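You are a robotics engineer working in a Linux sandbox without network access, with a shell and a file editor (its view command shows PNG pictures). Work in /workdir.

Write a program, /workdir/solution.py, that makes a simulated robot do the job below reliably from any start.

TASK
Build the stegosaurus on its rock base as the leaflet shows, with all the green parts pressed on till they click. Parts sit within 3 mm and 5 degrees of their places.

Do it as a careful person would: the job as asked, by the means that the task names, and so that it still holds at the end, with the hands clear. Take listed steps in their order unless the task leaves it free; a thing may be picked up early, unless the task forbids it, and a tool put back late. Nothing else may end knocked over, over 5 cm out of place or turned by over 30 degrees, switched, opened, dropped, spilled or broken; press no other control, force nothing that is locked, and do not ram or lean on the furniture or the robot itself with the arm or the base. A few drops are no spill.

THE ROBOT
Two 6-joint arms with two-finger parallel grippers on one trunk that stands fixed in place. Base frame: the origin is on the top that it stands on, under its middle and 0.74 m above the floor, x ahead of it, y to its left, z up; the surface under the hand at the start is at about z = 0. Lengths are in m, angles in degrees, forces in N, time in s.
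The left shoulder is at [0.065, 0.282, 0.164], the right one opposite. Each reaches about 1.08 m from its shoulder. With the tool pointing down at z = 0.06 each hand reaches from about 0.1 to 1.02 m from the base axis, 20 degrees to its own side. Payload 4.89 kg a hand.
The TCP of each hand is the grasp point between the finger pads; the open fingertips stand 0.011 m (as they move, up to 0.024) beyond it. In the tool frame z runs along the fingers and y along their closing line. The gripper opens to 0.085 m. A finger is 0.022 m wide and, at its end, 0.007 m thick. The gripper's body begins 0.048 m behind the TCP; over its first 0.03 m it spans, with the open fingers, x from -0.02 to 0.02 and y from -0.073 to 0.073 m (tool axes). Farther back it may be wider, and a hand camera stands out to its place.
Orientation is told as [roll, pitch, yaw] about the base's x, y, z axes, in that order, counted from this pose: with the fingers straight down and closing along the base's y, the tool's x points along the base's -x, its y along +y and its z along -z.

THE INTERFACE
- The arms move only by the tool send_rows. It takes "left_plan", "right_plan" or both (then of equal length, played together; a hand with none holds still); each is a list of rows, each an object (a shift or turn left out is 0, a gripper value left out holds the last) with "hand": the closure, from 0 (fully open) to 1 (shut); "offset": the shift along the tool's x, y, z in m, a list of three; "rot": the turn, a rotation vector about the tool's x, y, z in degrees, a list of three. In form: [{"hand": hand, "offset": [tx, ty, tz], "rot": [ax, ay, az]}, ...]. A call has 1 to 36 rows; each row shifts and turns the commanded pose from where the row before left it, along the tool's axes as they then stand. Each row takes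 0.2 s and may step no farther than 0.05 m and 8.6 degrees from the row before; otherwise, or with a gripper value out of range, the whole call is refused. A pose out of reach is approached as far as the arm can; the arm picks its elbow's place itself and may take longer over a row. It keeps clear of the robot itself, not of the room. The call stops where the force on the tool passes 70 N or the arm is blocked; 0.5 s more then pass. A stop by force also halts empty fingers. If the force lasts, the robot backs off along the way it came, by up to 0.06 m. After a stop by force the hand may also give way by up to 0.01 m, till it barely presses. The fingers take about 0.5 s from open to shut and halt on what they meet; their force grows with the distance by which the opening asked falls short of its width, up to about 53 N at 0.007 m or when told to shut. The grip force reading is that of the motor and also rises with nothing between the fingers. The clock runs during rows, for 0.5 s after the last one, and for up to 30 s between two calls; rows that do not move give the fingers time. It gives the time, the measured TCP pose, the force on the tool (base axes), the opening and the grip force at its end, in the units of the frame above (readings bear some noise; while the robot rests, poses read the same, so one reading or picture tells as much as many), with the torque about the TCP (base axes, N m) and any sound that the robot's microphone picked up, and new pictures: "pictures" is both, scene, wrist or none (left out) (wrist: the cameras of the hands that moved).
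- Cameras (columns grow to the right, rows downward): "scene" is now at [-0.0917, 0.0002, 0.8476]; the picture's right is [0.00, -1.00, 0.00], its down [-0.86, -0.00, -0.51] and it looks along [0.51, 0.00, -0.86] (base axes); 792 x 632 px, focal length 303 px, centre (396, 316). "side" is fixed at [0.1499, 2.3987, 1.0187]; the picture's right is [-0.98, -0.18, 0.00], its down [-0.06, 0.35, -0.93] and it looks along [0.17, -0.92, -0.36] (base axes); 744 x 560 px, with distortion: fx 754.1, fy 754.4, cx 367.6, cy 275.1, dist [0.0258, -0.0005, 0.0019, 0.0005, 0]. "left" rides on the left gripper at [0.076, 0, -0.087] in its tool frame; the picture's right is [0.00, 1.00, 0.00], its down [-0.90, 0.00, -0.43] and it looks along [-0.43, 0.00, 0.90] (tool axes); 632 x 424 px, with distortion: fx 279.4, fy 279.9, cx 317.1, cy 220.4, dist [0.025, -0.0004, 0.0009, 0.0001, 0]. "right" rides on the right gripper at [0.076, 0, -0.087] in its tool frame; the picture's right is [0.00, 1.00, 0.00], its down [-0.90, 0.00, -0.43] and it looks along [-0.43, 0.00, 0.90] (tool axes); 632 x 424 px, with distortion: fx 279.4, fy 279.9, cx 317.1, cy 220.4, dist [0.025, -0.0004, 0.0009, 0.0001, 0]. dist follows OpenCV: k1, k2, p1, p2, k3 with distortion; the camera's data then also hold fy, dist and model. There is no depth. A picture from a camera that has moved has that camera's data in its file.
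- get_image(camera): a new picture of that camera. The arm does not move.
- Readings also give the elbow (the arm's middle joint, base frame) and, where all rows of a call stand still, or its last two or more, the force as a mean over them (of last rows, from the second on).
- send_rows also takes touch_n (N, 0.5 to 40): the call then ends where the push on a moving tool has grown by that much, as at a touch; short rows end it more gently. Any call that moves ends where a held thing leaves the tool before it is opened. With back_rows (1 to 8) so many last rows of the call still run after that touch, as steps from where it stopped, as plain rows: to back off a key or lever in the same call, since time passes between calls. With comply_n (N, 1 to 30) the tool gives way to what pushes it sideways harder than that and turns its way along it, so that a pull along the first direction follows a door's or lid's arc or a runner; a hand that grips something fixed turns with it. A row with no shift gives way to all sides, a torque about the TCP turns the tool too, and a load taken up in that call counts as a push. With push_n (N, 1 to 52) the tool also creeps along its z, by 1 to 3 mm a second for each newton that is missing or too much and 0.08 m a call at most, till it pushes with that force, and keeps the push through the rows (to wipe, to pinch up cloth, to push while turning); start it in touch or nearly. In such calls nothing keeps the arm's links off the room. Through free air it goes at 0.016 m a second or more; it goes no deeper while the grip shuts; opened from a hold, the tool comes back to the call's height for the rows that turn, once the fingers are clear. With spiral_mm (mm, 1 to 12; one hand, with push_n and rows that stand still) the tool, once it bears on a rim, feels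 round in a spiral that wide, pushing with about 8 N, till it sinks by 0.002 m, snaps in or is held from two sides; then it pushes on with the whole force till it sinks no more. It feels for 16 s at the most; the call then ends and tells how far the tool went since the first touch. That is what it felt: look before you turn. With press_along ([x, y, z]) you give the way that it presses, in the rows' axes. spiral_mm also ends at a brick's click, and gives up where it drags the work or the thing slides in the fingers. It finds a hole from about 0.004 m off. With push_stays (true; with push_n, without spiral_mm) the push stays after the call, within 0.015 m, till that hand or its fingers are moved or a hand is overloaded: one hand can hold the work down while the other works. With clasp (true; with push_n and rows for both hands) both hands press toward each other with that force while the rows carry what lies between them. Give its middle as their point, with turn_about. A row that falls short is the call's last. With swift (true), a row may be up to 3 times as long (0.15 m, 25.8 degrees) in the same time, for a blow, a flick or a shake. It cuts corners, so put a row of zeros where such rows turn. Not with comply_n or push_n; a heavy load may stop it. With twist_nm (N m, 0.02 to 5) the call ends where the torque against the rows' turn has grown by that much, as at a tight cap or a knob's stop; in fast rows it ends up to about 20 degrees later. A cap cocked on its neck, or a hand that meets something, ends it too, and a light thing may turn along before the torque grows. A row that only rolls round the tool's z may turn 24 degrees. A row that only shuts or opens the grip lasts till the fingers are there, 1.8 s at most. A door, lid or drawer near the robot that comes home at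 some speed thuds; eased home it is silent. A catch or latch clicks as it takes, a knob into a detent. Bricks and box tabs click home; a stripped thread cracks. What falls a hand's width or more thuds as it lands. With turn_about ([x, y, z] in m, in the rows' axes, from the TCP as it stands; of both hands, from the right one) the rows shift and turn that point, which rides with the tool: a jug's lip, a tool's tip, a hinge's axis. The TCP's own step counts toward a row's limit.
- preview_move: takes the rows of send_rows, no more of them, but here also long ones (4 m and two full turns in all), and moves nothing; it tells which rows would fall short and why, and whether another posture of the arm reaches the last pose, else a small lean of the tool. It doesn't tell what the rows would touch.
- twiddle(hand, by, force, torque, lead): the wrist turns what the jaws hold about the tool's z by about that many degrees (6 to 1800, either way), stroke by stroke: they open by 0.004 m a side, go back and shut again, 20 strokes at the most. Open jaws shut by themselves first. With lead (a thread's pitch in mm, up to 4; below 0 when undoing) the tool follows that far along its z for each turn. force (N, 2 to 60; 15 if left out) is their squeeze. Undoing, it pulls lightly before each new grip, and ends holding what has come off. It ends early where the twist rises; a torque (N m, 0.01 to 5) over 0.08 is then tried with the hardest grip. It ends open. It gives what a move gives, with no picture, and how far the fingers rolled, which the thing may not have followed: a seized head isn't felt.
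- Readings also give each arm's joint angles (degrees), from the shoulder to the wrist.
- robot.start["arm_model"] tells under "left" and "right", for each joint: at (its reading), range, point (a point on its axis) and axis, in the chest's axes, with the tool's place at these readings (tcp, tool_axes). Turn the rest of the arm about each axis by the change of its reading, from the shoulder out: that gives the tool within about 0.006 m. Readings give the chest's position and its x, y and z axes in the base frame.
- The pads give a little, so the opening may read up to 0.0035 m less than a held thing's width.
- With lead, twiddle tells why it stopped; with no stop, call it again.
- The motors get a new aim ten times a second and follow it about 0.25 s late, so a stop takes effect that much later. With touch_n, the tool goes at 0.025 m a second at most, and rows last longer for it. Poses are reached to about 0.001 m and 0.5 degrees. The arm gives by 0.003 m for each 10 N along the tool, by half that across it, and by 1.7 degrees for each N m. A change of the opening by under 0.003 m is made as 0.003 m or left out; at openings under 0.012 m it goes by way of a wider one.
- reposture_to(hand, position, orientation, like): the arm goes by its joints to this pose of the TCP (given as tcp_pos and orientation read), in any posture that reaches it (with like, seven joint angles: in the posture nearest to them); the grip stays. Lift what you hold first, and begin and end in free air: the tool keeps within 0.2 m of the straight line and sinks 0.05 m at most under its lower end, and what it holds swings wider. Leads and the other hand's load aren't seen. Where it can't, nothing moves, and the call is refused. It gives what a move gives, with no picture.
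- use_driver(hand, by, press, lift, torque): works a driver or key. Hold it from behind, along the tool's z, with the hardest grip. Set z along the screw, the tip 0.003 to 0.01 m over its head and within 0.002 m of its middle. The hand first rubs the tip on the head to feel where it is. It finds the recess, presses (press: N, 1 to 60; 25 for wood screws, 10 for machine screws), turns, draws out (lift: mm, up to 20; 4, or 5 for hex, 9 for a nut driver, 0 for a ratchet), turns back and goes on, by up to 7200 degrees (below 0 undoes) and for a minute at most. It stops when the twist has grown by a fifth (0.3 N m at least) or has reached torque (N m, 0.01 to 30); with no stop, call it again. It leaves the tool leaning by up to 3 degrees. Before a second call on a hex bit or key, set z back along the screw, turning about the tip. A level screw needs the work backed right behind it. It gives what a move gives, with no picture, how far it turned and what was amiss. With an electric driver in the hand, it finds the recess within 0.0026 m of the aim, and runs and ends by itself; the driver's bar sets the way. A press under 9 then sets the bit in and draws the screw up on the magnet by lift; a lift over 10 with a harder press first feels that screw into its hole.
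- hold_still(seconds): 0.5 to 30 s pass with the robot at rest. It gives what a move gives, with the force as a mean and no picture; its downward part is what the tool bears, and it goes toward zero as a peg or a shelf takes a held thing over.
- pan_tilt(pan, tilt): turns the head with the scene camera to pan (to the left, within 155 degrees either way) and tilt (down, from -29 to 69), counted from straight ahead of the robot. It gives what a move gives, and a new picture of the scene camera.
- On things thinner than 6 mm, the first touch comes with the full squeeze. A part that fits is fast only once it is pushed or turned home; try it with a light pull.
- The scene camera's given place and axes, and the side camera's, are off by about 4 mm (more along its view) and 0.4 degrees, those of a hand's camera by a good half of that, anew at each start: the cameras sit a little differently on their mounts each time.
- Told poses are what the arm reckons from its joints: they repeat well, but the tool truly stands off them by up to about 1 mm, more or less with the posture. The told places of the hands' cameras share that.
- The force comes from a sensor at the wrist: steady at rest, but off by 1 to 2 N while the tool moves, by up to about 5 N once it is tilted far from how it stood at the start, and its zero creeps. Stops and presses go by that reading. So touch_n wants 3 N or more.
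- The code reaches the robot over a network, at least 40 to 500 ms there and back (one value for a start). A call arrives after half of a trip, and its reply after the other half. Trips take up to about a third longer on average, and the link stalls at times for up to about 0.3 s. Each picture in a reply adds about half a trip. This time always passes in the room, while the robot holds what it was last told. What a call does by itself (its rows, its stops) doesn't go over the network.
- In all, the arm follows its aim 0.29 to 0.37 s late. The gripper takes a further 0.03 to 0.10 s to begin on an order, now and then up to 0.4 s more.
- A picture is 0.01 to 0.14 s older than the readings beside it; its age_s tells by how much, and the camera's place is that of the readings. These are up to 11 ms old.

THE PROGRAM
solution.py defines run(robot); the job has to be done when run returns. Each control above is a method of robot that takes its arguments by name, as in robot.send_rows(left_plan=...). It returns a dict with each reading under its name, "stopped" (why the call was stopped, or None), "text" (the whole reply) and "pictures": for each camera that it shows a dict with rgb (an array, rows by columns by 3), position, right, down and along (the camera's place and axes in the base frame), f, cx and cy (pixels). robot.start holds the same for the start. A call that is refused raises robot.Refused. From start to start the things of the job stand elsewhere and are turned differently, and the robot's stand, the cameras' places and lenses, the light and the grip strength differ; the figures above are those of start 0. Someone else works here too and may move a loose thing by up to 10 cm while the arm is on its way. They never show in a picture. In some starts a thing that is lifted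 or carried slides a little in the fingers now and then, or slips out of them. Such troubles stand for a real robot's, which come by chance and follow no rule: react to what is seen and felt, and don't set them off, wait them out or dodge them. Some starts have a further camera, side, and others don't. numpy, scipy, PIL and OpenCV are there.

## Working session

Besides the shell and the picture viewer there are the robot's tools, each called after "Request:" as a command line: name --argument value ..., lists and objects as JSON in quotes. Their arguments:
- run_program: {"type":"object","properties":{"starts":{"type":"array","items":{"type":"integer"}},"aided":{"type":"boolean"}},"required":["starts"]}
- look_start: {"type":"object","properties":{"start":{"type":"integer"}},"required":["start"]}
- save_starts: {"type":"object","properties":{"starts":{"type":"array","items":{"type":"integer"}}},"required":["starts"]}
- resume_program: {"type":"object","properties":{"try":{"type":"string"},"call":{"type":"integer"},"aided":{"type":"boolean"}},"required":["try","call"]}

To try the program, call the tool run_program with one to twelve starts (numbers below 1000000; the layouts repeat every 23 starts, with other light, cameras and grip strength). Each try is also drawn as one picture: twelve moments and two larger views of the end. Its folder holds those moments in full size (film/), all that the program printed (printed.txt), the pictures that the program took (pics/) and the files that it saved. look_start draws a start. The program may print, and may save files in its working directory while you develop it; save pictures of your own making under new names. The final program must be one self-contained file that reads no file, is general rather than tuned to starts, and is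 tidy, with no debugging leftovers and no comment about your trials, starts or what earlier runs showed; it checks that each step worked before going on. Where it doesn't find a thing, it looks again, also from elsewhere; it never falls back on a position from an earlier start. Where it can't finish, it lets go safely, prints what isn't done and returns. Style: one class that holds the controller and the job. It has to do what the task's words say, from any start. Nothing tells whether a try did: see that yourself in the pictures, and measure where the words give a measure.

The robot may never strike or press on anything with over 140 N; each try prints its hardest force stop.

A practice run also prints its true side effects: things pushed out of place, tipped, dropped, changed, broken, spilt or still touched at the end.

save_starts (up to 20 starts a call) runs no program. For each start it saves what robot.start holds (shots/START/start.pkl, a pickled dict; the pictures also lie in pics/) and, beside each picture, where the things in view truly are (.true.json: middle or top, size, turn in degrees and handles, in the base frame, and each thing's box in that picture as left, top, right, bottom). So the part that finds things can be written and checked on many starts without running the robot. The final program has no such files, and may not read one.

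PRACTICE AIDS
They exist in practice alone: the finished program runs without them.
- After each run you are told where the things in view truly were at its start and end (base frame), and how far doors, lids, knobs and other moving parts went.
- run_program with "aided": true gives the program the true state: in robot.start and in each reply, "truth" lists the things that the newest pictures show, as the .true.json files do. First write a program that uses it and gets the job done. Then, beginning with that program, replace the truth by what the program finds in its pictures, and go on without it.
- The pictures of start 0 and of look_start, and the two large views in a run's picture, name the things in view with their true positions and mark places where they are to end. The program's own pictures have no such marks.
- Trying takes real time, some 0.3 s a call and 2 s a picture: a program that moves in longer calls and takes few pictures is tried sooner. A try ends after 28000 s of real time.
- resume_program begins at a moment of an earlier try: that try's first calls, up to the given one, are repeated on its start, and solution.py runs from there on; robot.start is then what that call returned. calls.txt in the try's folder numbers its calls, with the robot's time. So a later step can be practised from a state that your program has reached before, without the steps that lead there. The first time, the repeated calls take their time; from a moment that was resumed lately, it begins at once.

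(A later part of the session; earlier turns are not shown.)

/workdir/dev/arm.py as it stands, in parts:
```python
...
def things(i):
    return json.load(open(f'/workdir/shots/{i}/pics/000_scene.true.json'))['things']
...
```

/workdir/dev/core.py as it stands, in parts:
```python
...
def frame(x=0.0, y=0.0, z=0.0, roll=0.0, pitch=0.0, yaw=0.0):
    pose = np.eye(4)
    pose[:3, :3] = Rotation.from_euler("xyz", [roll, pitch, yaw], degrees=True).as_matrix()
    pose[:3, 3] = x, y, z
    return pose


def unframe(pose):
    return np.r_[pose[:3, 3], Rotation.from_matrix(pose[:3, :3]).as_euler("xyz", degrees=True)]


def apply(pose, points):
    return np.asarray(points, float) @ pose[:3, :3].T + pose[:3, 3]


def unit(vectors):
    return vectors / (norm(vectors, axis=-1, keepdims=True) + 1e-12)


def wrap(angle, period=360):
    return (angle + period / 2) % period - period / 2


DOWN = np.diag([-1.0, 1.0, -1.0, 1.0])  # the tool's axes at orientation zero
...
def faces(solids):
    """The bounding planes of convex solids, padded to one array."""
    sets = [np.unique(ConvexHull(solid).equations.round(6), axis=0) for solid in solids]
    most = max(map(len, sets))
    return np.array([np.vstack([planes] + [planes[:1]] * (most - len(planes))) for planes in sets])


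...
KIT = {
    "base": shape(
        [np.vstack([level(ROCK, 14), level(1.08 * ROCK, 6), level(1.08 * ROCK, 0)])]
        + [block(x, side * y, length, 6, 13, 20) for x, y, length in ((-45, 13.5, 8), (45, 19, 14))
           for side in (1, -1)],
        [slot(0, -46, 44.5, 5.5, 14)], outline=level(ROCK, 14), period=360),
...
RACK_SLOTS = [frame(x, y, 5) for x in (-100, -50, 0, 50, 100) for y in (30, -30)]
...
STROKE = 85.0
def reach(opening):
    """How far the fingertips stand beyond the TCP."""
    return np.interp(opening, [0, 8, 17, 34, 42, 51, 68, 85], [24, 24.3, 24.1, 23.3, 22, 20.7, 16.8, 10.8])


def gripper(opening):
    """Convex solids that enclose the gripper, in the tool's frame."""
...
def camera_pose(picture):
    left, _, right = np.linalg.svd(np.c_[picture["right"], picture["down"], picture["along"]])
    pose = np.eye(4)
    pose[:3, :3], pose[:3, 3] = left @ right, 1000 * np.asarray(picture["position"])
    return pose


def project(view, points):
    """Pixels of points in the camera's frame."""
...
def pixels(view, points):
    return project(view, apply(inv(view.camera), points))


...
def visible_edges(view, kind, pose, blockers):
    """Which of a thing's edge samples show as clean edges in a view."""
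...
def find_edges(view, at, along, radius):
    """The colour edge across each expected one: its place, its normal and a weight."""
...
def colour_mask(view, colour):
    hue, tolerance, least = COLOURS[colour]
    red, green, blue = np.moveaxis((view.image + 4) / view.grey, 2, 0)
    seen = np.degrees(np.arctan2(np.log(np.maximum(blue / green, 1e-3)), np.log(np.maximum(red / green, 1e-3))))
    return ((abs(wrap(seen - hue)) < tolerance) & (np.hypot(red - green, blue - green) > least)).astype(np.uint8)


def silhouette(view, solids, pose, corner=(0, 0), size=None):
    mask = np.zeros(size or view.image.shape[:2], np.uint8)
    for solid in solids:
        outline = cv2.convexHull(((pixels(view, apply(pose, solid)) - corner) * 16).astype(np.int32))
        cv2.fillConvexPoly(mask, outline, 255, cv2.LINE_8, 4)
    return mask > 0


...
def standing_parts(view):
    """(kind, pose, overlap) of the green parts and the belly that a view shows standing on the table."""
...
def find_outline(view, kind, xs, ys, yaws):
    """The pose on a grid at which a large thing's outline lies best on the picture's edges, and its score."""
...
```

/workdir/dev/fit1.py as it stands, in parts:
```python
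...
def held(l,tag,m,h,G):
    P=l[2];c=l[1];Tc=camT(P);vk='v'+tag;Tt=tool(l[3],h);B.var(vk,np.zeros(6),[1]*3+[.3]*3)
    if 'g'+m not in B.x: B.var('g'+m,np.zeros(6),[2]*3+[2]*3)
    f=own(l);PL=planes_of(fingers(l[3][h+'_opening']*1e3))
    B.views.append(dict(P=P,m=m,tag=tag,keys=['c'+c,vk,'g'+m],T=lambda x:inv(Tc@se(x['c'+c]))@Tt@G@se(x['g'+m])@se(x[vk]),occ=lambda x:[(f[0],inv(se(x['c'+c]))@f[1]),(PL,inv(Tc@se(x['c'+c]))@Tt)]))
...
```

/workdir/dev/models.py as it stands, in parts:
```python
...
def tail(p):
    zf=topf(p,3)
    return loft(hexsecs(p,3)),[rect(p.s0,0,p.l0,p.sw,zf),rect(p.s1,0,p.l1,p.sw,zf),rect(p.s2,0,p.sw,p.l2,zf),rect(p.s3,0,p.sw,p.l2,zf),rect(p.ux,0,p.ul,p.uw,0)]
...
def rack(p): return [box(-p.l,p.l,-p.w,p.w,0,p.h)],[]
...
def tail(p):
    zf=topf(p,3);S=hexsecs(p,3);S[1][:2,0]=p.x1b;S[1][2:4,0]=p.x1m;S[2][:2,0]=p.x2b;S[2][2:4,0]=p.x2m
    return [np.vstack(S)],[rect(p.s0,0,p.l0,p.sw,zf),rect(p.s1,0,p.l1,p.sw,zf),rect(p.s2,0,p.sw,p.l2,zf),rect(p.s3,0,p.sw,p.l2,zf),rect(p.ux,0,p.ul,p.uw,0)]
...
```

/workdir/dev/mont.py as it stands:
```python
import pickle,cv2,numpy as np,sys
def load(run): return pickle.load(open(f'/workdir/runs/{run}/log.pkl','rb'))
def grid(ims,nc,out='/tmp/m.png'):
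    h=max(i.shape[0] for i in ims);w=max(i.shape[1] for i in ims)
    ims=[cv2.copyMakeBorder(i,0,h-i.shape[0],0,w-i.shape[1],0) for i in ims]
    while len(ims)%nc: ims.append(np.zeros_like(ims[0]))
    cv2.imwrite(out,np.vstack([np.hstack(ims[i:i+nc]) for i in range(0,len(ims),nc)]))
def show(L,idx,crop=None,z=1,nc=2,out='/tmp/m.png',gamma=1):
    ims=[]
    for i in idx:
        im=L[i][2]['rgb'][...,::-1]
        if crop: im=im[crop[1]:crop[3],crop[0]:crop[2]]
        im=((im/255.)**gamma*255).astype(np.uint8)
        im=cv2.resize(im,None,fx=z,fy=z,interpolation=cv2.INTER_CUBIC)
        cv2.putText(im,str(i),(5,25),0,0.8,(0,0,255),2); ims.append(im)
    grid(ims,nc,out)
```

```bash
cd /workdir; cat >> dev/core.py <<'E'


# ---------------------------------------------------------------- the job

def step(name, kind, hand, parent, x, y, z, depth):
    return Record(name=name, kind=kind, hand=hand, parent=parent, seat=frame(x, y, z), depth=depth)


# The leaflet's steps: what goes where on what, and how deep it sinks in.
STEPS = [
    step("plaque", "plaque", "left", "base", 0, -46, 5.7, 8.3),
    step("far front leg", "thin leg", "right", "base", -45, -13.5, 14, 6),
    step("near front leg", "thin leg", "right", "base", -45, 13.5, 14, 6),
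    step("far hind leg", "thick leg", "right", "base", 45, -19, 14, 6),
    step("near hind leg", "thick leg", "right", "base", 45, 19, 14, 6),
    step("belly", "belly", "right", "base", 0, 0, 50, 7),
    step("back", "back", "right", "belly", 0, 0, 24, 6),
    step("neck", "neck", "right", "belly", -71, 0, 24, 6),
    step("tail", "tail", "left", "belly", 71, 0, 24, 6),
    step("head", "head", "right", "neck", -73, 0, 5, 6),
    step("front orange plate", "orange plate", "left", "back", -38, 0, 23, 10),
    step("red plate", "red plate", "left", "back", 0, 0, 27, 10),
    step("hind orange plate", "orange plate", "left", "back", 38, 0, 23, 10),
    step("pink neck plate", "pink plate", "left", "neck", -40, 0, 10.5, 10),
    step("yellow neck plate", "yellow plate", "left", "neck", -12, 0, 14.2, 10),
    step("yellow tail plate", "yellow plate", "left", "tail", 16, 0, 14.7, 10),
    step("pink tail plate", "pink plate", "left", "tail", 46, 0, 12, 10),
    step("inner spike", "spike", "left", "tail", 76, 0, 9, 10),
    step("outer spike", "spike", "left", "tail", 104, 0, 6.5, 10),
]
SIDE = {"left": 1, "right": -1}
OTHER = {"left": "right", "right": "left"}
HIGH = 320.0  # a height of the TCP at which the hand passes over the leaflet

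# How far a pose may be off, along and about a thing's axes, before it is fitted to pictures.
ON_TABLE = (5, 5, 0.5, 0.2, 0.2, 8)
ON_MODEL = (1.5, 1.5, 0.8, 0.3, 0.3, 1.5)
IN_HAND = (1.5, 1.5, 0.5, 1.5, 1.5, 2)
MOUNT = (3, 3, 3, 0.4, 0.4, 0.4)


class Builder:
    """The controller of both arms, and the job."""

    def __init__(self, robot):
        self.robot = robot
        self.reply = robot.start
        self.mount = {hand: inv(self.tool(hand)) @ camera_pose(robot.start["pictures"][hand]) for hand in SIDE}
        self.mount_error = {hand: np.eye(4) for hand in SIDE}
        self.tint = {}
        self.things = []
        self.built = {}
        self.held = {hand: None for hand in SIDE}

    # ------------------------------------------------------------ moving

    def tool(self, hand):
        return frame(*1000 * np.array(self.reply[hand + "_tcp_pos"]), *self.reply[hand + "_orientation"]) @ DOWN

    def opening(self, hand):
        return 1000 * self.reply[hand + "_opening"]

    def send(self, hand, rows, **options):
        """Plays rows; returns why they were stopped, or None."""
        for first in range(0, len(rows), 36):
            chunk = {k: v for k, v in options.items() if k != "pictures" or first + 36 >= len(rows)}
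            self.reply = self.robot.send_rows(**{hand + "_plan": rows[first:first + 36]}, **chunk)
            if self.reply["stopped"]:
                break
        return self.reply["stopped"]

    def rows(self, hand, goals, stride=45.0):
        """Rows along straight lines through the goals, turning the way that the wrist allows."""
        here, rows = unframe(self.tool(hand) @ DOWN), []
        wrist = self.reply[hand + "_joint angles"][-1]
        free_yaw = here[5] - SIDE[hand] * wrist
        for goal in goals:
            there = unframe(goal @ DOWN)
            there[5] = free_yaw + wrap(there[5] - free_yaw)
            way = there - here
            count = int(max(norm(way[:3]) / stride, abs(way[3:]).sum() / 8.4)) + 1
            poses = [frame(*here + way * k / count) @ DOWN for k in range(count + 1)]
            for before, after in zip(poses, poses[1:]):
                change = inv(before) @ after
                rows.append({"offset": (change[:3, 3] / 1000).tolist(),
                             "rot": Rotation.from_matrix(change[:3, :3]).as_rotvec(degrees=True).tolist()})
            here = there
        return rows

    def move(self, hand, *goals, opening=None, stride=45.0, still=0, **options):
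        rows = self.rows(hand, goals, stride) + [{} for _ in range(still)]
        if opening is not None:
            rows[0]["hand"] = float(np.clip(1 - opening / STROKE, 0, 1))
        return self.send(hand, rows, **options)

    def grip(self, hand, opening):
        self.move(hand, opening=opening, still=2)

    def settle(self, hand, goal):
        """Goes to a pose and corrects what the arm falls short of it."""
        for _ in range(4):
            self.move(hand, goal, stride=15, still=1)
            error = unframe(inv(self.tool(hand)) @ goal)
            if norm(error[:2]) < 0.15 and abs(error[2]) < 0.4 and norm(error[3:]) < 0.3:
                break

    def route(self, hand, goal):
        """The way to a pose: up, over everything that stands, and down."""
        here = self.tool(hand)
        load = self.held[hand]
        hang = 25 if load is None else max(25, apply(load.pose, KIT[load.kind].corners)[:, 2].max())
        tops = [apply(thing.pose, KIT[thing.kind].corners)[:, 2].max() for thing in self.things]
        height = max(max(tops) + hang + 15, here[2, 3], goal[2, 3])
        if min(here[0, 3], goal[0, 3]) < 400:
            height = HIGH
        return [frame(z=height - pose[2, 3]) @ pose for pose in (here, goal)] + [goal]

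    # ------------------------------------------------------------ seeing

    def view_of(self, name):
        picture = self.reply["pictures"][name]
        image = cv2.GaussianBlur(picture["rgb"].astype(np.float32), (0, 0), 0.6)
        if name not in self.tint:
            self.tint[name] = np.median(((image + 4) / (image[..., 1:2] + 4)).reshape(-1, 3), axis=0)
        view = Record(hand=name, image=image, grey=self.tint[name] * np.median(image[:260, :, 1] + 4),
                      told=camera_pose(picture), focal=np.array([picture["f"], picture.get("fy", picture["f"])]),
                      centre=np.array([picture["cx"], picture["cy"]]) - 0.5,
                      dist=picture.get("dist", np.zeros(5)))
        view.camera = view.told
        if name in SIDE:
            view.camera = view.told @ self.mount_error[name]
            view.tool = view.told @ inv(self.mount[name])
            view.gripper = faces(gripper(self.opening(name)))
        return view

    def look(self, hand, *goals, opening=None):
        self.move(hand, *goals, opening=opening, still=2, pictures="wrist")
        return self.view_of(hand)

    def blockers(self, view, thing, pose):
        """What may hide a thing from a view."""
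        found = [(view.gripper, view.tool)]
        load = self.held[view.hand]
        if load is not None and load is not thing:
            found.append((KIT[load.kind].planes, view.tool @ load.pose))
        eye, target = view.camera[:3, 3], apply(pose, KIT[thing.kind].middle)
        sight = eye + (target - eye) * np.linspace(0, 1, 12)[:, None]
        for other in self.things:
            model = KIT[other.kind]
            distance = norm(sight - apply(other.pose, model.middle), axis=1).min()
            if other is not thing and distance < model.radius + KIT[thing.kind].radius:
                found.append((model.planes, other.pose))
        return found

    def fit(self, thing, views, spread, radii=(5, 3, 2), calibrate=False):
        """Moves a thing's pose onto the edges in the views; returns the share of its edges that were found."""
        model, hand = KIT[thing.kind], views[0].hand
        carriers = [view.tool if thing is self.held[hand] else np.eye(4) for view in views]
        trust = 1 / np.r_[spread, MOUNT if calibrate else np.full(6, 1e-4)] ** 2
        prior = thing.pose, np.eye(4) if calibrate else self.mount_error[hand]
        for radius in radii:
            matches = []
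            for view, carrier in zip(views, carriers):
                view.camera = view.told @ self.mount_error[hand]
                pose = carrier @ thing.pose
                index = visible_edges(view, thing.kind, pose, self.blockers(view, thing, pose))
                if len(index):
                    points = model.points[index]
                    at = pixels(view, apply(pose, points))
                    along = unit(pixels(view, apply(pose, points + 0.1 * model.along[index])) - at)
                    matches.append((view, carrier, points, *find_edges(view, at, along, radius)))
            if not matches:
                return 0.0
            for _ in range(3):
                matrix = np.diag(trust)
                pull = trust * np.r_[unframe(inv(prior[0]) @ thing.pose),
                                     unframe(inv(prior[1]) @ self.mount_error[hand])]
                found = []
                for view, carrier, points, edges, normals, weights in matches:
                    to_camera = inv(view.told @ self.mount_error[hand]) @ carrier @ thing.pose
                    local = apply(to_camera, points)
                    miss = ((project(view, local) - edges) * normals).sum(1)
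                    slope = view.focal * normals / local[:, 2:]
                    slope = np.c_[slope, -(slope * local[:, :2]).sum(1) / local[:, 2]]
                    own = slope @ to_camera[:3, :3]
                    jacobian = np.c_[own, np.radians(np.cross(points, own)),
                                     -slope, -np.radians(np.cross(local, slope))]
                    weight = weights / (1 + (miss / (0.2 * radius)) ** 2) / 0.6 ** 2
                    matrix = matrix + jacobian.T @ (jacobian * weight[:, None])
                    pull = pull + jacobian.T @ (weight * miss)
                    found.append((abs(miss) < 0.8) & (weights > 0.15))
                change = -np.linalg.solve(matrix, pull)
                thing.pose = thing.pose @ frame(*change[:6])
                if calibrate:
                    self.mount_error[hand] = self.mount_error[hand] @ frame(*change[6:])
        found = np.concatenate(found)
        return found.sum() / max(len(found), 15)

    def fit_either_way(self, thing, views, spread, radii):
        """As fit, for a thing that looks much the same from both ends."""
        model = KIT[thing.kind]
        results = []
        for pose in (thing.pose, thing.pose @ frame(2 * model.middle[0], yaw=180)):
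            thing.pose = pose
            results.append((self.fit(thing, views, spread, radii), thing.pose))
        share, thing.pose = max(results, key=lambda result: result[0])
        return share

    # ------------------------------------------------------------ getting ready

    def park(self, hand):
        self.move(hand, *self.route(hand, frame(500, SIDE[hand] * 330, HIGH) @ DOWN)[::2])

    def survey(self, hand, x, y):
        here = self.tool(hand)
        return self.look(hand, frame(z=HIGH - here[2, 3]) @ here, frame(x, y, HIGH, pitch=15) @ DOWN, opening=STROKE)

    def calibrate(self, hand):
        """Finds how the hand's camera truly sits, from views all round the base."""
        base = self.built["base"]
        x, y = base.pose[:2, 3]
        views = [self.look(hand, *self.route(hand, frame(x, y, 110, yaw=SIDE[hand] * 100) @ DOWN))]
        self.fit_either_way(base, views, ON_TABLE, (10, 6, 3, 2))
        for yaw, pitch in ((35, -12), (-30, 12), (-90, -12), (-145, 0)):
            views.append(self.look(hand, frame(x, y, 70, pitch=pitch, yaw=SIDE[hand] * yaw) @ DOWN))
            share = self.fit(base, views, ON_TABLE, (7, 4, 2), calibrate=True)
        return share

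    def prepare(self):
        views = {hand: self.survey(hand, 470, SIDE[hand] * 240) for hand in SIDE}
        for view in views.values():
            for kind, pose, _ in standing_parts(view):
                if all(norm(pose[:2, 3] - thing.pose[:2, 3]) > 25 for thing in self.things):
                    self.things.append(Record(kind=kind, pose=pose))
        pose, _ = find_outline(views["right"], "base", np.arange(380, 640, 4), np.arange(-200, 120, 4), range(0, 180, 3))
        self.built["base"] = Record(kind="base", pose=pose)
        pose, _ = find_outline(views["left"], "rack", np.arange(380, 660, 4), np.arange(80, 460, 4), range(0, 180, 3))
        self.rack = Record(kind="rack", pose=pose)
        self.things += [self.built["base"], self.rack]
        for hand in ("right", "left"):
            self.park(OTHER[hand])
            self.calibrate(hand)

    # ------------------------------------------------------------ taking a part

    def grasp(self, part):
        """The tool's pose for taking a standing part."""
        grip = KIT[part.kind].grip
        x, y, z = apply(part.pose, (grip.x, 0, grip.tip + reach(grip.width)))
        return frame(x, y, z, yaw=unframe(part.pose)[5] - grip.turn) @ DOWN

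    def loose(self):
        return [thing for thing in self.things if all(thing is not part for part in self.built.values())]

    def find_on_table(self, hand, kind, yaw):
        candidates = [thing for thing in self.loose() if thing.kind.split()[-1] == kind.split()[-1]]
        for part in sorted(candidates, key=lambda thing: thing.kind != kind):
            grip = KIT[part.kind].grip
            spot = apply(part.pose, KIT[part.kind].middle)
            turn = -grip.turn + (90 if KIT[kind].period == 180 else unframe(part.pose)[5])
            view = self.look(hand, *self.route(hand, frame(*spot[:2], 120, yaw=turn) @ DOWN), opening=STROKE)
            seen = [(norm(pose[:2, 3] - part.pose[:2, 3]), other, pose) for other, pose, _ in standing_parts(view)
                    if other.split()[-1] == kind.split()[-1]]
            _, part.kind, part.pose = min(seen, key=lambda item: item[0])
            if part.kind == kind:
                self.fit_either_way(part, [view], ON_TABLE, (5, 3, 2))
                return part, view

    def find_in_rack(self, hand, kind, yaw):
        view = self.look(hand, *self.route(hand, frame(*self.rack.pose[:2, 3], 130, yaw=unframe(self.rack.pose)[5] - 90) @ DOWN), opening=STROKE)
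        self.fit(self.rack, [view], ON_TABLE, (8, 4, 2))
        results = []
        for place in RACK_SLOTS:
            part = Record(kind=kind, pose=self.rack.pose @ place)
            colour = KIT[kind].colour
            if colour is None or colour_mask(view, colour)[silhouette(view, KIT[kind].solids, part.pose)].mean() > 0.4:
                results.append((self.fit(part, [view], (0.5, 0.5, 0.3, 1, 1, 1), (3, 2)), part))
        part = max(results, key=lambda result: result[0])[1]
        self.things.append(part)
        return part, view

    def pick(self, step):
        hand, model = step.hand, KIT[step.kind]
        yaw = unframe(self.built[step.parent].pose)[5]
        find = self.find_on_table if model.colour in ("green", "cream") else self.find_in_rack
        part, view = find(hand, step.kind, yaw)
        if model.period == 180 and abs(wrap(unframe(part.pose)[5] - yaw)) > 90:
            part.pose = part.pose @ frame(yaw=180)
        above = frame(z=model.corners[:, 2].max() - model.grip.tip + 10)
        views = [view, self.look(hand, *self.route(hand, above @ self.grasp(part))[1:], opening=model.grip.width + 14)]
        self.fit(part, views, ON_TABLE if find == self.find_on_table else ON_MODEL, (3, 2))
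        grasp = self.grasp(part)
        self.settle(hand, above @ grasp)
        self.move(hand, grasp, stride=10, touch_n=5)
        self.grip(hand, 0)
        part.pose = inv(self.tool(hand)) @ part.pose
        self.things = [thing for thing in self.things if thing is not part]
        self.held[hand] = part
        self.move(hand, frame(z=15) @ self.tool(hand), stride=8)
        return part

    # ------------------------------------------------------------ fitting a part

    def aim(self, step):
        """Measures the held part and its seat from both sides; returns the tool's pose with the part home."""
        hand, part, parent = step.hand, self.held[step.hand], self.built[step.parent]
        home = parent.pose @ step.seat @ inv(part.pose)
        top = max(apply(thing.pose, KIT[thing.kind].corners)[:, 2].max() for thing in self.built.values())
        lift = top + 10 - (parent.pose @ step.seat)[2, 3]
        spots = [frame(*parent.pose[:3, :3] @ (0, side * 40, 0)) @ frame(z=lift) @ home for side in (1, -1)]
        views = [self.look(hand, *self.route(hand, spots[0])), self.look(hand, spots[1])]
        self.fit(part, views, IN_HAND)
        self.fit(parent, views, ON_MODEL)
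        home = parent.pose @ step.seat @ inv(part.pose)
        self.move(hand, frame(z=lift) @ home)
        return home
E
cat > dev/tail.py <<'E'


import pickle, time, warnings
np.set_printoptions(suppress=True,precision=2,linewidth=170)
class Rec:
    def __init__(s,r,n=0): s._r=r; s.n=n; s.start=r.start; s.Refused=r.Refused
    def __getattr__(s,k):
        f=getattr(s._r,k)
        def g(**a):
            s.n+=1; return f(**a)
        return g
def dump(o):
    if isinstance(o,Record): return Record(**{k:(v.astype(np.float16) if k=='image' else v) for k,v in vars(o).items()})
class Dev(Builder):
    FITS=[]
    def say(s,*a): print('[%d %.0f]'%(s.robot.n,s.reply['time']),*a)
    def fit(s,thing,views,spread,radii=(5,3,2),calibrate=False):
        p0=thing.pose; r=super().fit(thing,views,spread,radii,calibrate)
        if VERB>1 and spread[0]>.6: s.say('  fit',thing.kind,'held' if thing is s.held[views[0].hand] else '','%.2f'%r,unframe(thing.pose),'d',unframe(inv(p0)@thing.pose),unframe(s.mount_error[views[0].hand]) if calibrate else '')
        return r
    def send(s,hand,rows,**o):
        r=super().send(hand,rows,**o)
        extra=[l for l in s.reply['text'].split('\n') if not l.startswith(('left_','right_','time','chest','head pan','left joints','right joints'))]
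        if extra: s.say('  TEXT',hand,' | '.join(extra))
        return r
    def save(s,name):
        pickle.dump(({k:v for k,v in vars(s).items() if k not in('robot','reply')},s.robot.n),open(name.replace(' ','_')+'.pkl','wb')); s.say('STATE',name)
    @classmethod
    def resume(c,robot,f):
        s=c.__new__(c); d,n=pickle.load(open('/workdir/runs/'+f+'.pkl','rb')); vars(s).update(d); s.robot=Rec(robot,n); s.reply=robot.start; return s
    def rel(s,hand,home,tag):
        d=unframe(inv(home@s.held[hand].pose)@s.tool(hand)@s.held[hand].pose); s.say('  ',tag,'part-seat',d,'F',s.reply[hand+'_wrist_force'],'M',s.reply[hand+'_ft_torque'],'open %.1f'%s.opening(hand)); return d
VERB=2
E
cat > dev/mk.sh <<'E'
cd /workdir; cat dev/core.py dev/tail.py dev/exp.py > solution.py; python3 -c "import solution"
E
cat > dev/exp.py <<'E'
def trial(b,st,force=(10,20,30)):
    h=st.hand
    b.say('=====',st.name)
    part=b.pick(st); b.say('  held open %.1f'%b.opening(h)); home=b.aim(st)
    b.settle(h,frame(z=st.depth+2)@home); b.rel(h,home,'above'); b.save('above '+st.name)
    b.move(h,frame(z=-2)@home,stride=1.5,touch_n=3); d=b.rel(h,home,'touch')
    if d[2]>st.depth-2:
        b.send(h,[{}]*3,push_n=force[0],spiral_mm=3); d=b.rel(h,home,'spiral')
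    for f in force:
        b.send(h,[{}]*8,push_n=f); d=b.rel(h,home,'push %d'%f)
    b.move(h,frame(z=1)@b.tool(h)); b.rel(h,home,'eased')
    part.pose=b.tool(h)@part.pose; b.held[h]=None; b.things.append(part); b.built[st.name]=part
    b.grip(h,KIT[st.kind].grip.width+9)
    part.pose=b.built[st.parent].pose@st.seat
    v=[b.look(h,frame(z=45)@b.tool(h),)]
    v.append(b.look(h,b.tool(h)@frame(y=45),opening=85))
    b.fit(part,v,ON_MODEL); b.fit(b.built[st.parent],v,ON_MODEL); b.say('  RESULT',unframe(inv(b.built[st.parent].pose@st.seat)@part.pose))
    b.save('done '+st.name)
def run(robot):
    b=Dev(Rec(robot)); b.prepare(); b.save('ready')
    for st in STEPS[:7]:
        b.park(OTHER[st.hand])
        trial(b,st)
E
sh dev/mk.sh
```

```text
(no output)
```

Request:
run_program --starts '[5]'

```text
start 5: the program crashed; ended at 190 s after 70 calls; force stops 0; side effects: none; picture: runs/011_start5/film.png
truly, at the start (base frame, m): rock base middle [0.485, -0.06, 0.011], turned 118.0 degrees; model belly middle [0.541, -0.377, 0.016], turned 84.0 degrees; red back plate middle [0.564, 0.282, 0.03], turned 99.0 degrees; orange back plate middle [0.519, 0.174, 0.026], turned 99.0 degrees; orange back plate middle [0.497, 0.322, 0.026], turned 99.0 degrees; yellow back plate middle [0.571, 0.232, 0.023], turned 99.0 degrees; pink back plate middle [0.504, 0.273, 0.02], turned 99.0 degrees; yellow back plate middle [0.512, 0.223, 0.023], turned 99.0 degrees; pink back plate middle [0.556, 0.331, 0.02], turned 99.0 degrees; tail spike middle [0.489, 0.372, 0.024], turned 99.0 degrees; tail spike middle [0.549, 0.381, 0.024], turned 99.0 degrees; title plaque middle [0.579, 0.183, 0.018], turned 99.0 degrees; thin leg middle [0.631,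 -0.284, 0.022], turned 92.0 degrees; thin leg middle [0.605, -0.374, 0.022], turned 90.0 degrees; thick leg middle [0.643, -0.329, 0.022], turned 103.0 degrees; thick leg middle [0.65, -0.416, 0.022], turned 91.0 degrees
truly, at the end (base frame, m): rock base middle [0.483, -0.062, 0.011], turned 118.0 degrees; model belly middle [0.541, -0.377, 0.016], turned 84.0 degrees; red back plate middle [0.564, 0.282, 0.03], turned 99.0 degrees; orange back plate middle [0.519, 0.174, 0.026], turned 99.0 degrees; orange back plate middle [0.497, 0.322, 0.026], turned 99.0 degrees; yellow back plate middle [0.571, 0.232, 0.023], turned 99.0 degrees; yellow back plate middle [0.512, 0.223, 0.023], turned 99.0 degrees; pink back plate middle [0.556, 0.331, 0.02], turned 99.0 degrees; tail spike middle [0.489, 0.372, 0.024], turned 99.0 degrees; tail spike middle [0.549, 0.381, 0.024], turned 99.0 degrees; title plaque middle [0.523, -0.042, 0.019], turned 119.0 degrees; thin leg middle [0.491, -0.079, 0.023], turned 47.0 degrees; thin leg middle [0.605, -0.374, 0.022], turned 90.0 degrees; thick leg middle [0.643, -0.329, 0.022], turned 103.0 degrees; thick leg middle [0.65, -0.416, 0.022], turned 91.0 degrees; model back middle [0.425, -0.292, 0.019], turned 87.0 degrees
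 -0.7   -1.38  -0.12   0.01  -0.06 -13.76] 
[44 126]   fit thin leg  0.40 [ 630.5  -283.34    0.13    0.02    0.18  128.39] d [ 0.28 -0.1   0.25  0.02  0.12  2.15] 
[51 137]   held open 22.4
[53 142]   fit thin leg held 0.47 [ -0.35  -0.62  45.7  178.81  -1.74  91.94] d [-0.14 -0.85 -0.53 -1.09  1.27 -1.73] 
[53 142]   fit base  0.72 [481.03 -63.07   0.84   0.21   0.11 118.46] d [ 1.98 -0.16  1.26 -0.2   0.14  0.31] 
[58 149]    above part-seat [ 0.48  0.14  8.43 -0.24 -0.13  0.3 ] F [0.3, 0.0, -0.3] M [-0.01, 0.04, -0.03] open 22.4
[58 149] STATE above far front leg
[59 151]   TEXT right stopped in row 5 (right hand): the force on the tool changed by as much as was asked; the commanded pose now lies on the row's line, as far along as the tool got
[59 151]    touch part-seat [ 0.3   0.    6.03 -0.24 -0.13  0.3 ] F [0.9, -0.3, 0.0] M [0.04, 0.1, -0.01] open 22.4
[60 168]   TEXT right the right tool went since the first touch: [-0.0011, 0.0017, -0.001]
[60 168]    spiral part-seat [2.04 0.23 4.83 0.14 0.49 0.62] F [-1.2, -3.8, 7.8] M [-0.18, 0.1, -0.02] open 20.4
[61 171]    push 10 part-seat [ 3.31 -1.41  5.04 -0.06  0.48 -0.68] F [-0.1, -1.1, 9.7] M [-0.09, 0.14, -0.02] open 20.4
[62 173]    push 20 part-seat [ 3.37 -1.81  5.04 -0.05  0.28 -0.59] F [-1.2, 0.1, 20.9] M [-0.03, 0.09, -0.01] open 20.4
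[63 176]    push 30 part-seat [ 3.81 -2.48  4.64 -0.26  0.37 -0.59] F [-0.8, 0.6, 29.2] M [-0.13, 0.14, -0.03] open 20.4
[64 177]    eased part-seat [ 3.85 -2.53  4.64 -0.16  0.37 -0.59] F [-0.2, -0.3, 27.2] M [-0.13, 0.14, -0.02] open 20.4
[67 182]   fit thin leg  0.06 [514.4  -95.49  15.13   0.24   0.16 118.26] d [ 0.56 -0.35  0.25  0.03  0.05 -0.19] 
[67 182]   fit base  0.86 [481.21 -63.2    0.38   0.01   0.03 118.49] d [-0.21 -0.1  -0.46 -0.2  -0.08  0.04] 
[67 182]   RESULT [ 0.78 -0.27  0.73  0.23  0.13 -0.23]
[67 182] STATE done far front leg
[68 184] ===== near front leg
Traceback (most recent call last):
  File "solution.py", line 730, in run
    trial(b,st)
    ~~~~~^^^^^^
  File "solution.py", line 711, in trial
    part=b.pick(st); b.say('  held open %.1f'%b.opening(h)); home=b.aim(st)
  File "solution.py", line 644, in pick
    part, view = find(hand, step.kind, yaw)
    ^^^^^^^^^^
TypeError: cannot unpack non-iterable NoneType object
```

```bash
cd /workdir; head -48 runs/011_start5/printed.txt | cut -c1-230; ls runs/011_start5/pics | grep png | tr '\n' ' '
```

```text
[4 15]   fit base  0.83 [482.32 -62.15   2.45   0.43   0.15 118.15] d [-1.15  2.48  2.45  0.43  0.15  1.15] 
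[4 15]   fit base  0.29 [484.49 -57.1    0.3   -0.09  -0.24 -62.3 ] d [-0.52  1.75  0.3  -0.09 -0.24  0.7 ] 
[5 19]   fit base  0.85 [482.92 -61.34   2.46   0.39  -0.04 118.49] d [ 0.43 -0.91  0.02 -0.05 -0.19  0.35] [ 1.62 -0.11  0.2   0.25 -0.29 -0.46]
[6 22]   fit base  0.83 [483.25 -61.23   1.03   0.26  -0.01 118.68] d [-0.06 -0.35 -1.43 -0.13  0.03  0.19] [ 1.41 -0.83  1.37  0.24 -0.13 -0.55]
[7 26]   fit base  0.83 [483.33 -61.35   0.65   0.02  -0.01 118.31] d [-0.15 -0.02 -0.37 -0.24 -0.01 -0.37] [ 1.44 -1.28  1.76  0.12 -0.16 -0.15]
[8 29]   fit base  0.82 [483.29 -61.31   0.64   0.04   0.01 118.33] d [ 0.06  0.01 -0.02  0.02  0.02  0.02] [ 1.5  -1.23  1.72  0.15 -0.17 -0.19]
[10 40]   fit base  0.92 [482.18 -62.78  -2.31  -0.04  -0.47 118.09] d [-0.77  1.68 -2.94 -0.08 -0.48 -0.25] 
[10 40]   fit base  0.32 [484.77 -58.6    0.23   0.     0.13 -62.04] d [ 0.15  2.58 -0.4   0.04  0.14 -0.37] 
[11 44]   fit base  0.89 [484.6  -63.23  -2.33   0.13  -0.4  117.79] d [-1.53 -1.92 -0.01  0.16  0.07 -0.29] [-3.15  0.92 -0.58  0.4   0.2   0.47]
[12 48]   fit base  0.88 [484.08 -63.02  -0.13   0.09  -0.02 118.4 ] d [ 0.44  0.36  2.19 -0.04  0.38  0.6 ] [-2.3   2.   -2.4   0.39  0.15 -0.22]
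[13 51]   fit base  0.87 [483.89 -62.96  -0.16   0.09  -0.06 117.96] d [ 0.14  0.14 -0.03  0.01 -0.04 -0.44] [-1.69  1.69 -2.44  0.32 -0.02  0.17]
[14 54]   fit base  0.85 [483.87 -62.98  -0.21   0.1   -0.07 117.96] d [-0.01  0.03 -0.05  0.   -0.    0.01] [-1.86  1.65 -2.46  0.32  0.03  0.17]
[14 54] STATE ready
[15 56] ===== plaque
[16 62]   fit rack  0.93 [533.61 276.22   1.16   0.19  -0.1   98.31] d [ 0.59  2.33  1.16  0.19 -0.1  -0.69] 
[17 66]   fit plaque  0.88 [578.74 181.53   4.13   0.2   -0.6   98.75] d [-0.69 -0.86 -1.51  0.06  0.   -0.23] 
[24 77]   held open 4.8
[26 81]   fit plaque held 0.89 [  -2.68   -0.48   35.43 -179.9     0.52  179.9 ] d [ 2.22 -0.73 -0.09 -0.49  0.28  0.14] 
[26 81]   fit base  0.84 [483.58 -62.7    0.34  -0.05   0.1  117.97] d [ 0.38  0.12  0.55 -0.15  0.17  0.01] 
[31 88]    above part-seat [-0.13 -0.68 10.45 -0.14  0.08 -0.07] F [-0.1, 0.0, -0.3] M [0.01, 0.0, -0.01] open 4.8
[31 88] STATE above plaque
[32 90]   TEXT left stopped in row 5 (left hand): the force on the tool changed by as much as was asked; the commanded pose now lies on the row's line, as far along as the tool got
[32 90]    touch part-seat [ 0.2  -0.12  6.86 -0.24  0.08 -0.07] F [0.4, -0.1, 0.6] M [-0.01, -0.02, 0.02] open 4.8
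[33 98]   TEXT left the left tool went since the first touch: [-0.0027, 0.0, -0.0004] | stopped in row 3 (left hand): it sank and bears again, or is held from two sides; the commanded pose is now the measured one
[33 98]    spiral part-seat [ 1.92  2.01  6.38 -0.64 -0.12  1.03] F [0.2, -0.1, -0.5] M [0.04, 0.04, 0.0] open 4.8
[34 100]    push 10 part-seat [ 1.31  1.3  -0.92 -0.74 -0.22  0.93] F [-3.1, 1.8, 10.7] M [0.12, 0.12, -0.01] open 4.8
[35 103]    push 20 part-seat [ 0.85  1.21 -1.03 -0.74  0.08  0.83] F [-6.8, 5.7, 23.9] M [0.35, 0.34, -0.04] open 4.8
[36 106]    push 30 part-seat [ 0.8   1.12 -1.13 -0.74  0.08  0.83] F [-5.9, 4.8, 28.0] M [0.24, 0.26, -0.1] open 4.8
[37 107]    eased part-seat [ 0.8   1.18 -1.24 -0.64  0.08  0.83] F [-8.4, 7.0, 27.0] M [-0.27, 0.01, -0.13] open 4.8
[40 112]   fit plaque  0.83 [522.7  -42.86   5.77   0.08   0.28 118.18] d [-0.84  2.14 -0.32  0.13  0.17  0.21] 
[40 112]   fit base  0.80 [481.81 -64.89  -0.42   0.41  -0.03 118.14] d [-1.1   2.59 -0.76  0.46 -0.13  0.17] 
[40 112]   RESULT [ 0.14 -0.4   0.82 -0.33  0.31  0.04]
[40 112] STATE done plaque
[41 118] ===== far front leg
[43 123]   fit thin leg  0.39 [ 630.64 -283.58   -0.12   -0.      0.07  126.82] d [  0.69   1.32  -0.12  -0.     0.07 -13.18] 
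[43 123]   fit thin leg  0.40 [ 630.58 -283.63   -0.12    0.01   -0.06  -53.76] d [ -0.7   -1.38  -0.12   0.01  -0.06 -13.76] 
[44 126]   fit thin leg  0.40 [ 630.5  -283.34    0.13    0.02    0.18  128.39] d [ 0.28 -0.1   0.25  0.02  0.12  2.15] 
[51 137]   held open 22.4
[53 142]   fit thin leg held 0.47 [ -0.35  -0.62  45.7  178.81  -1.74  91.94] d [-0.14 -0.85 -0.53 -1.09  1.27 -1.73] 
[53 142]   fit base  0.72 [481.03 -63.07   0.84   0.21   0.11 118.46] d [ 1.98 -0.16  1.26 -0.2   0.14  0.31] 
[58 149]    above part-seat [ 0.48  0.14  8.43 -0.24 -0.13  0.3 ] F [0.3, 0.0, -0.3] M [-0.01, 0.04, -0.03] open 22.4
[58 149] STATE above far front leg
[59 151]   TEXT right stopped in row 5 (right hand): the force on the tool changed by as much as was asked; the commanded pose now lies on the row's line, as far along as the tool got
[59 151]    touch part-seat [ 0.3   0.    6.03 -0.24 -0.13  0.3 ] F [0.9, -0.3, 0.0] M [0.04, 0.1, -0.01] open 22.4
[60 168]   TEXT right the right tool went since the first touch: [-0.0011, 0.0017, -0.001]
[60 168]    spiral part-seat [2.04 0.23 4.83 0.14 0.49 0.62] F [-1.2, -3.8, 7.8] M [-0.18, 0.1, -0.02] open 20.4
[61 171]    push 10 part-seat [ 3.31 -1.41  5.04 -0.06  0.48 -0.68] F [-0.1, -1.1, 9.7] M [-0.09, 0.14, -0.02] open 20.4
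[62 173]    push 20 part-seat [ 3.37 -1.81  5.04 -0.05  0.28 -0.59] F [-1.2, 0.1, 20.9] M [-0.03, 0.09, -0.01] open 20.4
000_left.png 000_right.png 000_scene.png 000_side.png 001_left.png 002_right.png 005_right.png 007_right.png 008_right.png 010_right.png 011_right.png 015_left.png 016_left.png 018_left.png 019_left.png 021_left.png 023_left.png 025_left.png 035_left.png 037_left.png 054_left.png 055_left.png 058_right.png 059_right.png 060_right.png 070_right.png 071_right.png 088_right.png 089_right.png 091_right.png 093_right.png 
```

```bash
cd /workdir; cat > dev/exp.py <<'E'
def run(robot):
    b=Dev(Rec(robot)); h='right'
    G=frame(500,-120,90,yaw=100)@DOWN
    b.move(h,G)
    def e(): return unframe(b.tool(h)@DOWN)-unframe(G@DOWN)
    def rel(d,n=1,still=0):
        R=b.tool(h)[:3,:3]; b.send(h,[{'offset':(R.T@np.array(d)/1000/n).tolist()}]*n+[{}]*still); print('  cmd',np.array(d,float),'->',e())
    print(e())
    print('settle iterations')
    for i in range(6): b.move(h,G,still=1); print('  ',e())
    for ax in range(2):
        print('small steps',ax)
        for d in [.2]*5+[-.2]*6+[.5,.5,-.5,-.5]:
            v=np.zeros(3);v[ax]=d;rel(v)
    print('repeat approach')
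    for i in range(3):
        rel([0,0,10]); rel([0,0,-10],2)
    print('descend')
    for i in range(4): rel([0,0,-2])
E
sh dev/mk.sh
```

```text
(no output)
```

Request:
run_program --starts '[5]'

```text
start 5: the program ran to its end; ended at 58 s after 47 calls; force stops 0; side effects: none; picture: runs/012_start5/film.png
truly, at the start (base frame, m): rock base middle [0.485, -0.06, 0.011], turned 118.0 degrees; model belly middle [0.541, -0.377, 0.016], turned 84.0 degrees; red back plate middle [0.564, 0.282, 0.03], turned 99.0 degrees; orange back plate middle [0.519, 0.174, 0.026], turned 99.0 degrees; orange back plate middle [0.497, 0.322, 0.026], turned 99.0 degrees; yellow back plate middle [0.571, 0.232, 0.023], turned 99.0 degrees; pink back plate middle [0.504, 0.273, 0.02], turned 99.0 degrees; yellow back plate middle [0.512, 0.223, 0.023], turned 99.0 degrees; pink back plate middle [0.556, 0.331, 0.02], turned 99.0 degrees; tail spike middle [0.489, 0.372, 0.024], turned 99.0 degrees; tail spike middle [0.549, 0.381, 0.024], turned 99.0 degrees; title plaque middle [0.579, 0.183, 0.018], turned 99.0 degrees; thin leg middle [0.631, -0.284, 0.022], turned 92.0 degrees; thin leg middle [0.605, -0.374, 0.022], turned 90.0 degrees; thick leg middle [0.643, -0.329, 0.022], turned 103.0 degrees; thick leg middle [0.65, -0.416, 0.022], turned 91.0 degrees
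truly, at the end (base frame, m): rock base middle [0.485, -0.06, 0.011], turned 118.0 degrees; model belly middle [0.541, -0.377, 0.016], turned 84.0 degrees; red back plate middle [0.564, 0.282, 0.03], turned 99.0 degrees; orange back plate middle [0.519, 0.174, 0.026], turned 99.0 degrees; orange back plate middle [0.497, 0.322, 0.026], turned 99.0 degrees; yellow back plate middle [0.571, 0.232, 0.023], turned 99.0 degrees; pink back plate middle [0.504, 0.273, 0.02], turned 99.0 degrees; yellow back plate middle [0.512, 0.223, 0.023], turned 99.0 degrees; pink back plate middle [0.556, 0.331, 0.02], turned 99.0 degrees; tail spike middle [0.489, 0.372, 0.024], turned 99.0 degrees; tail spike middle [0.549, 0.381, 0.024], turned 99.0 degrees; title plaque middle [0.579, 0.183, 0.018], turned 99.0 degrees; thin leg middle [0.631, -0.284, 0.022], turned 92.0 degrees; thin leg middle [0.605, -0.374, 0.022], turned 90.0 degrees; thick leg middle [0.643, -0.329, 0.022], turned 103.0 degrees; thick leg middle [0.65, -0.416, 0.022], turned 91.0 degrees
 0.2  0.3  0.3]
   [-0.1 -0.4 -0.1 -0.4  0.  -0.2]
   [ 0.1 -0.3  1.   0.1 -0.2 -0.2]
   [ 0.2  0.6 -0.1  0.1 -0.2  0.3]
   [-0.1 -0.3 -0.3  0.2  0.3 -0.2]
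   [ 0.1 -0.2 -0.3 -0.3  0.   0.1]
small steps 0
  cmd [0.2 0.  0. ] -> [ 0.  -0.2 -0.3 -0.3  0.   0.1]
  cmd [0.2 0.  0. ] -> [ 0.  -0.2 -0.3 -0.3  0.   0.1]
  cmd [0.2 0.  0. ] -> [ 1.  -0.3 -0.2 -0.3  0.   0.1]
  cmd [0.2 0.  0. ] -> [ 0.9 -0.3 -0.3 -0.3  0.   0.1]
  cmd [0.2 0.  0. ] -> [ 0.9 -0.3 -0.3 -0.3  0.   0.1]
  cmd [-0.2  0.   0. ] -> [ 0.9 -0.3 -0.3 -0.3  0.   0.1]
  cmd [-0.2  0.   0. ] -> [ 0.9 -0.3 -0.3 -0.3  0.   0.1]
  cmd [-0.2  0.   0. ] -> [ 0.9 -0.3 -0.3 -0.3  0.   0.1]
  cmd [-0.2  0.   0. ] -> [-0.1  0.  -0.3 -0.3  0.   0.1]
  cmd [-0.2  0.   0. ] -> [ 0.   0.  -0.3 -0.3  0.   0.1]
  cmd [-0.2  0.   0. ] -> [ 0.   0.  -0.3 -0.3  0.   0.1]
  cmd [0.5 0.  0. ] -> [ 0.   0.  -0.3 -0.3  0.   0.1]
  cmd [0.5 0.  0. ] -> [ 1.  -0.3 -0.4 -0.3  0.   0.1]
  cmd [-0.5  0.   0. ] -> [ 0.2 -0.4 -0.5 -0.3  0.   0.1]
  cmd [-0.5  0.   0. ] -> [ 0.2 -0.4 -0.4 -0.3  0.   0.1]
small steps 1
  cmd [0.  0.2 0. ] -> [ 0.2 -0.4 -0.4 -0.3  0.   0.1]
  cmd [0.  0.2 0. ] -> [ 0.2 -0.4 -0.4 -0.3  0.   0.1]
  cmd [0.  0.2 0. ] -> [ 0.2  0.9 -0.1 -0.3  0.   0.1]
  cmd [0.  0.2 0. ] -> [ 0.2  0.8 -0.2 -0.3  0.   0.1]
  cmd [0.  0.2 0. ] -> [ 0.2  0.8 -0.1 -0.3  0.   0.1]
  cmd [ 0.  -0.2  0. ] -> [ 0.2  0.8 -0.2 -0.3  0.   0.1]
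  cmd [ 0.  -0.2  0. ] -> [ 0.2  0.8 -0.2 -0.3  0.   0.1]
  cmd [ 0.  -0.2  0. ] -> [ 0.2  0.8 -0.2 -0.3  0.   0.1]
  cmd [ 0.  -0.2  0. ] -> [ 0.2 -0.1 -0.4 -0.3  0.   0.1]
  cmd [ 0.  -0.2  0. ] -> [ 0.2 -0.1 -0.4 -0.3  0.   0.1]
  cmd [ 0.  -0.2  0. ] -> [ 0.2 -0.1 -0.4 -0.3  0.   0.1]
  cmd [0.  0.5 0. ] -> [ 0.2 -0.1 -0.4 -0.3  0.   0.1]
  cmd [0.  0.5 0. ] -> [ 0.2  0.9 -0.4 -0.3  0.   0.1]
  cmd [ 0.  -0.5  0. ] -> [ 0.2  0.9 -0.4 -0.3  0.   0.1]
  cmd [ 0.  -0.5  0. ] -> [ 0.  -0.4 -0.3 -0.3  0.   0.1]
repeat approach
  cmd [ 0.  0. 10.] -> [ 0.1 -0.1 10.  -0.3  0.   0.1]
  cmd [  0.   0. -10.] -> [ 0.   0.1 -0.6 -0.3  0.   0.1]
  cmd [ 0.  0. 10.] -> [-0.1 -0.3  9.8 -0.3  0.   0.1]
  cmd [  0.   0. -10.] -> [ 0.  -0.3 -0.4 -0.3  0.   0.1]
  cmd [ 0.  0. 10.] -> [-0.2 -0.3 10.3 -0.3  0.   0.1]
  cmd [  0.   0. -10.] -> [-0.2 -0.2 -0.2 -0.3  0.   0.1]
descend
  cmd [ 0.  0. -2.] -> [-0.2  0.  -2.  -0.3  0.   0.1]
  cmd [ 0.  0. -2.] -> [-0.1 -0.1 -4.2 -0.3  0.   0.1]
  cmd [ 0.  0. -2.] -> [ 0.7 -0.2 -6.  -0.3  0.   0.1]
  cmd [ 0.  0. -2.] -> [ 0.5 -0.3 -8.  -0.3  0.   0.1]
```

```bash
cd /workdir
python3 -c "
import sys; sys.path.insert(0,'dev')
from mont import *
ims=[cv2.imread(f'runs/011_start5/pics/{n}.png') for n in ('058_right','059_right','070_right','071_right','035_left','054_left')]
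grid(ims,2)"
```

```text
(no output)
```

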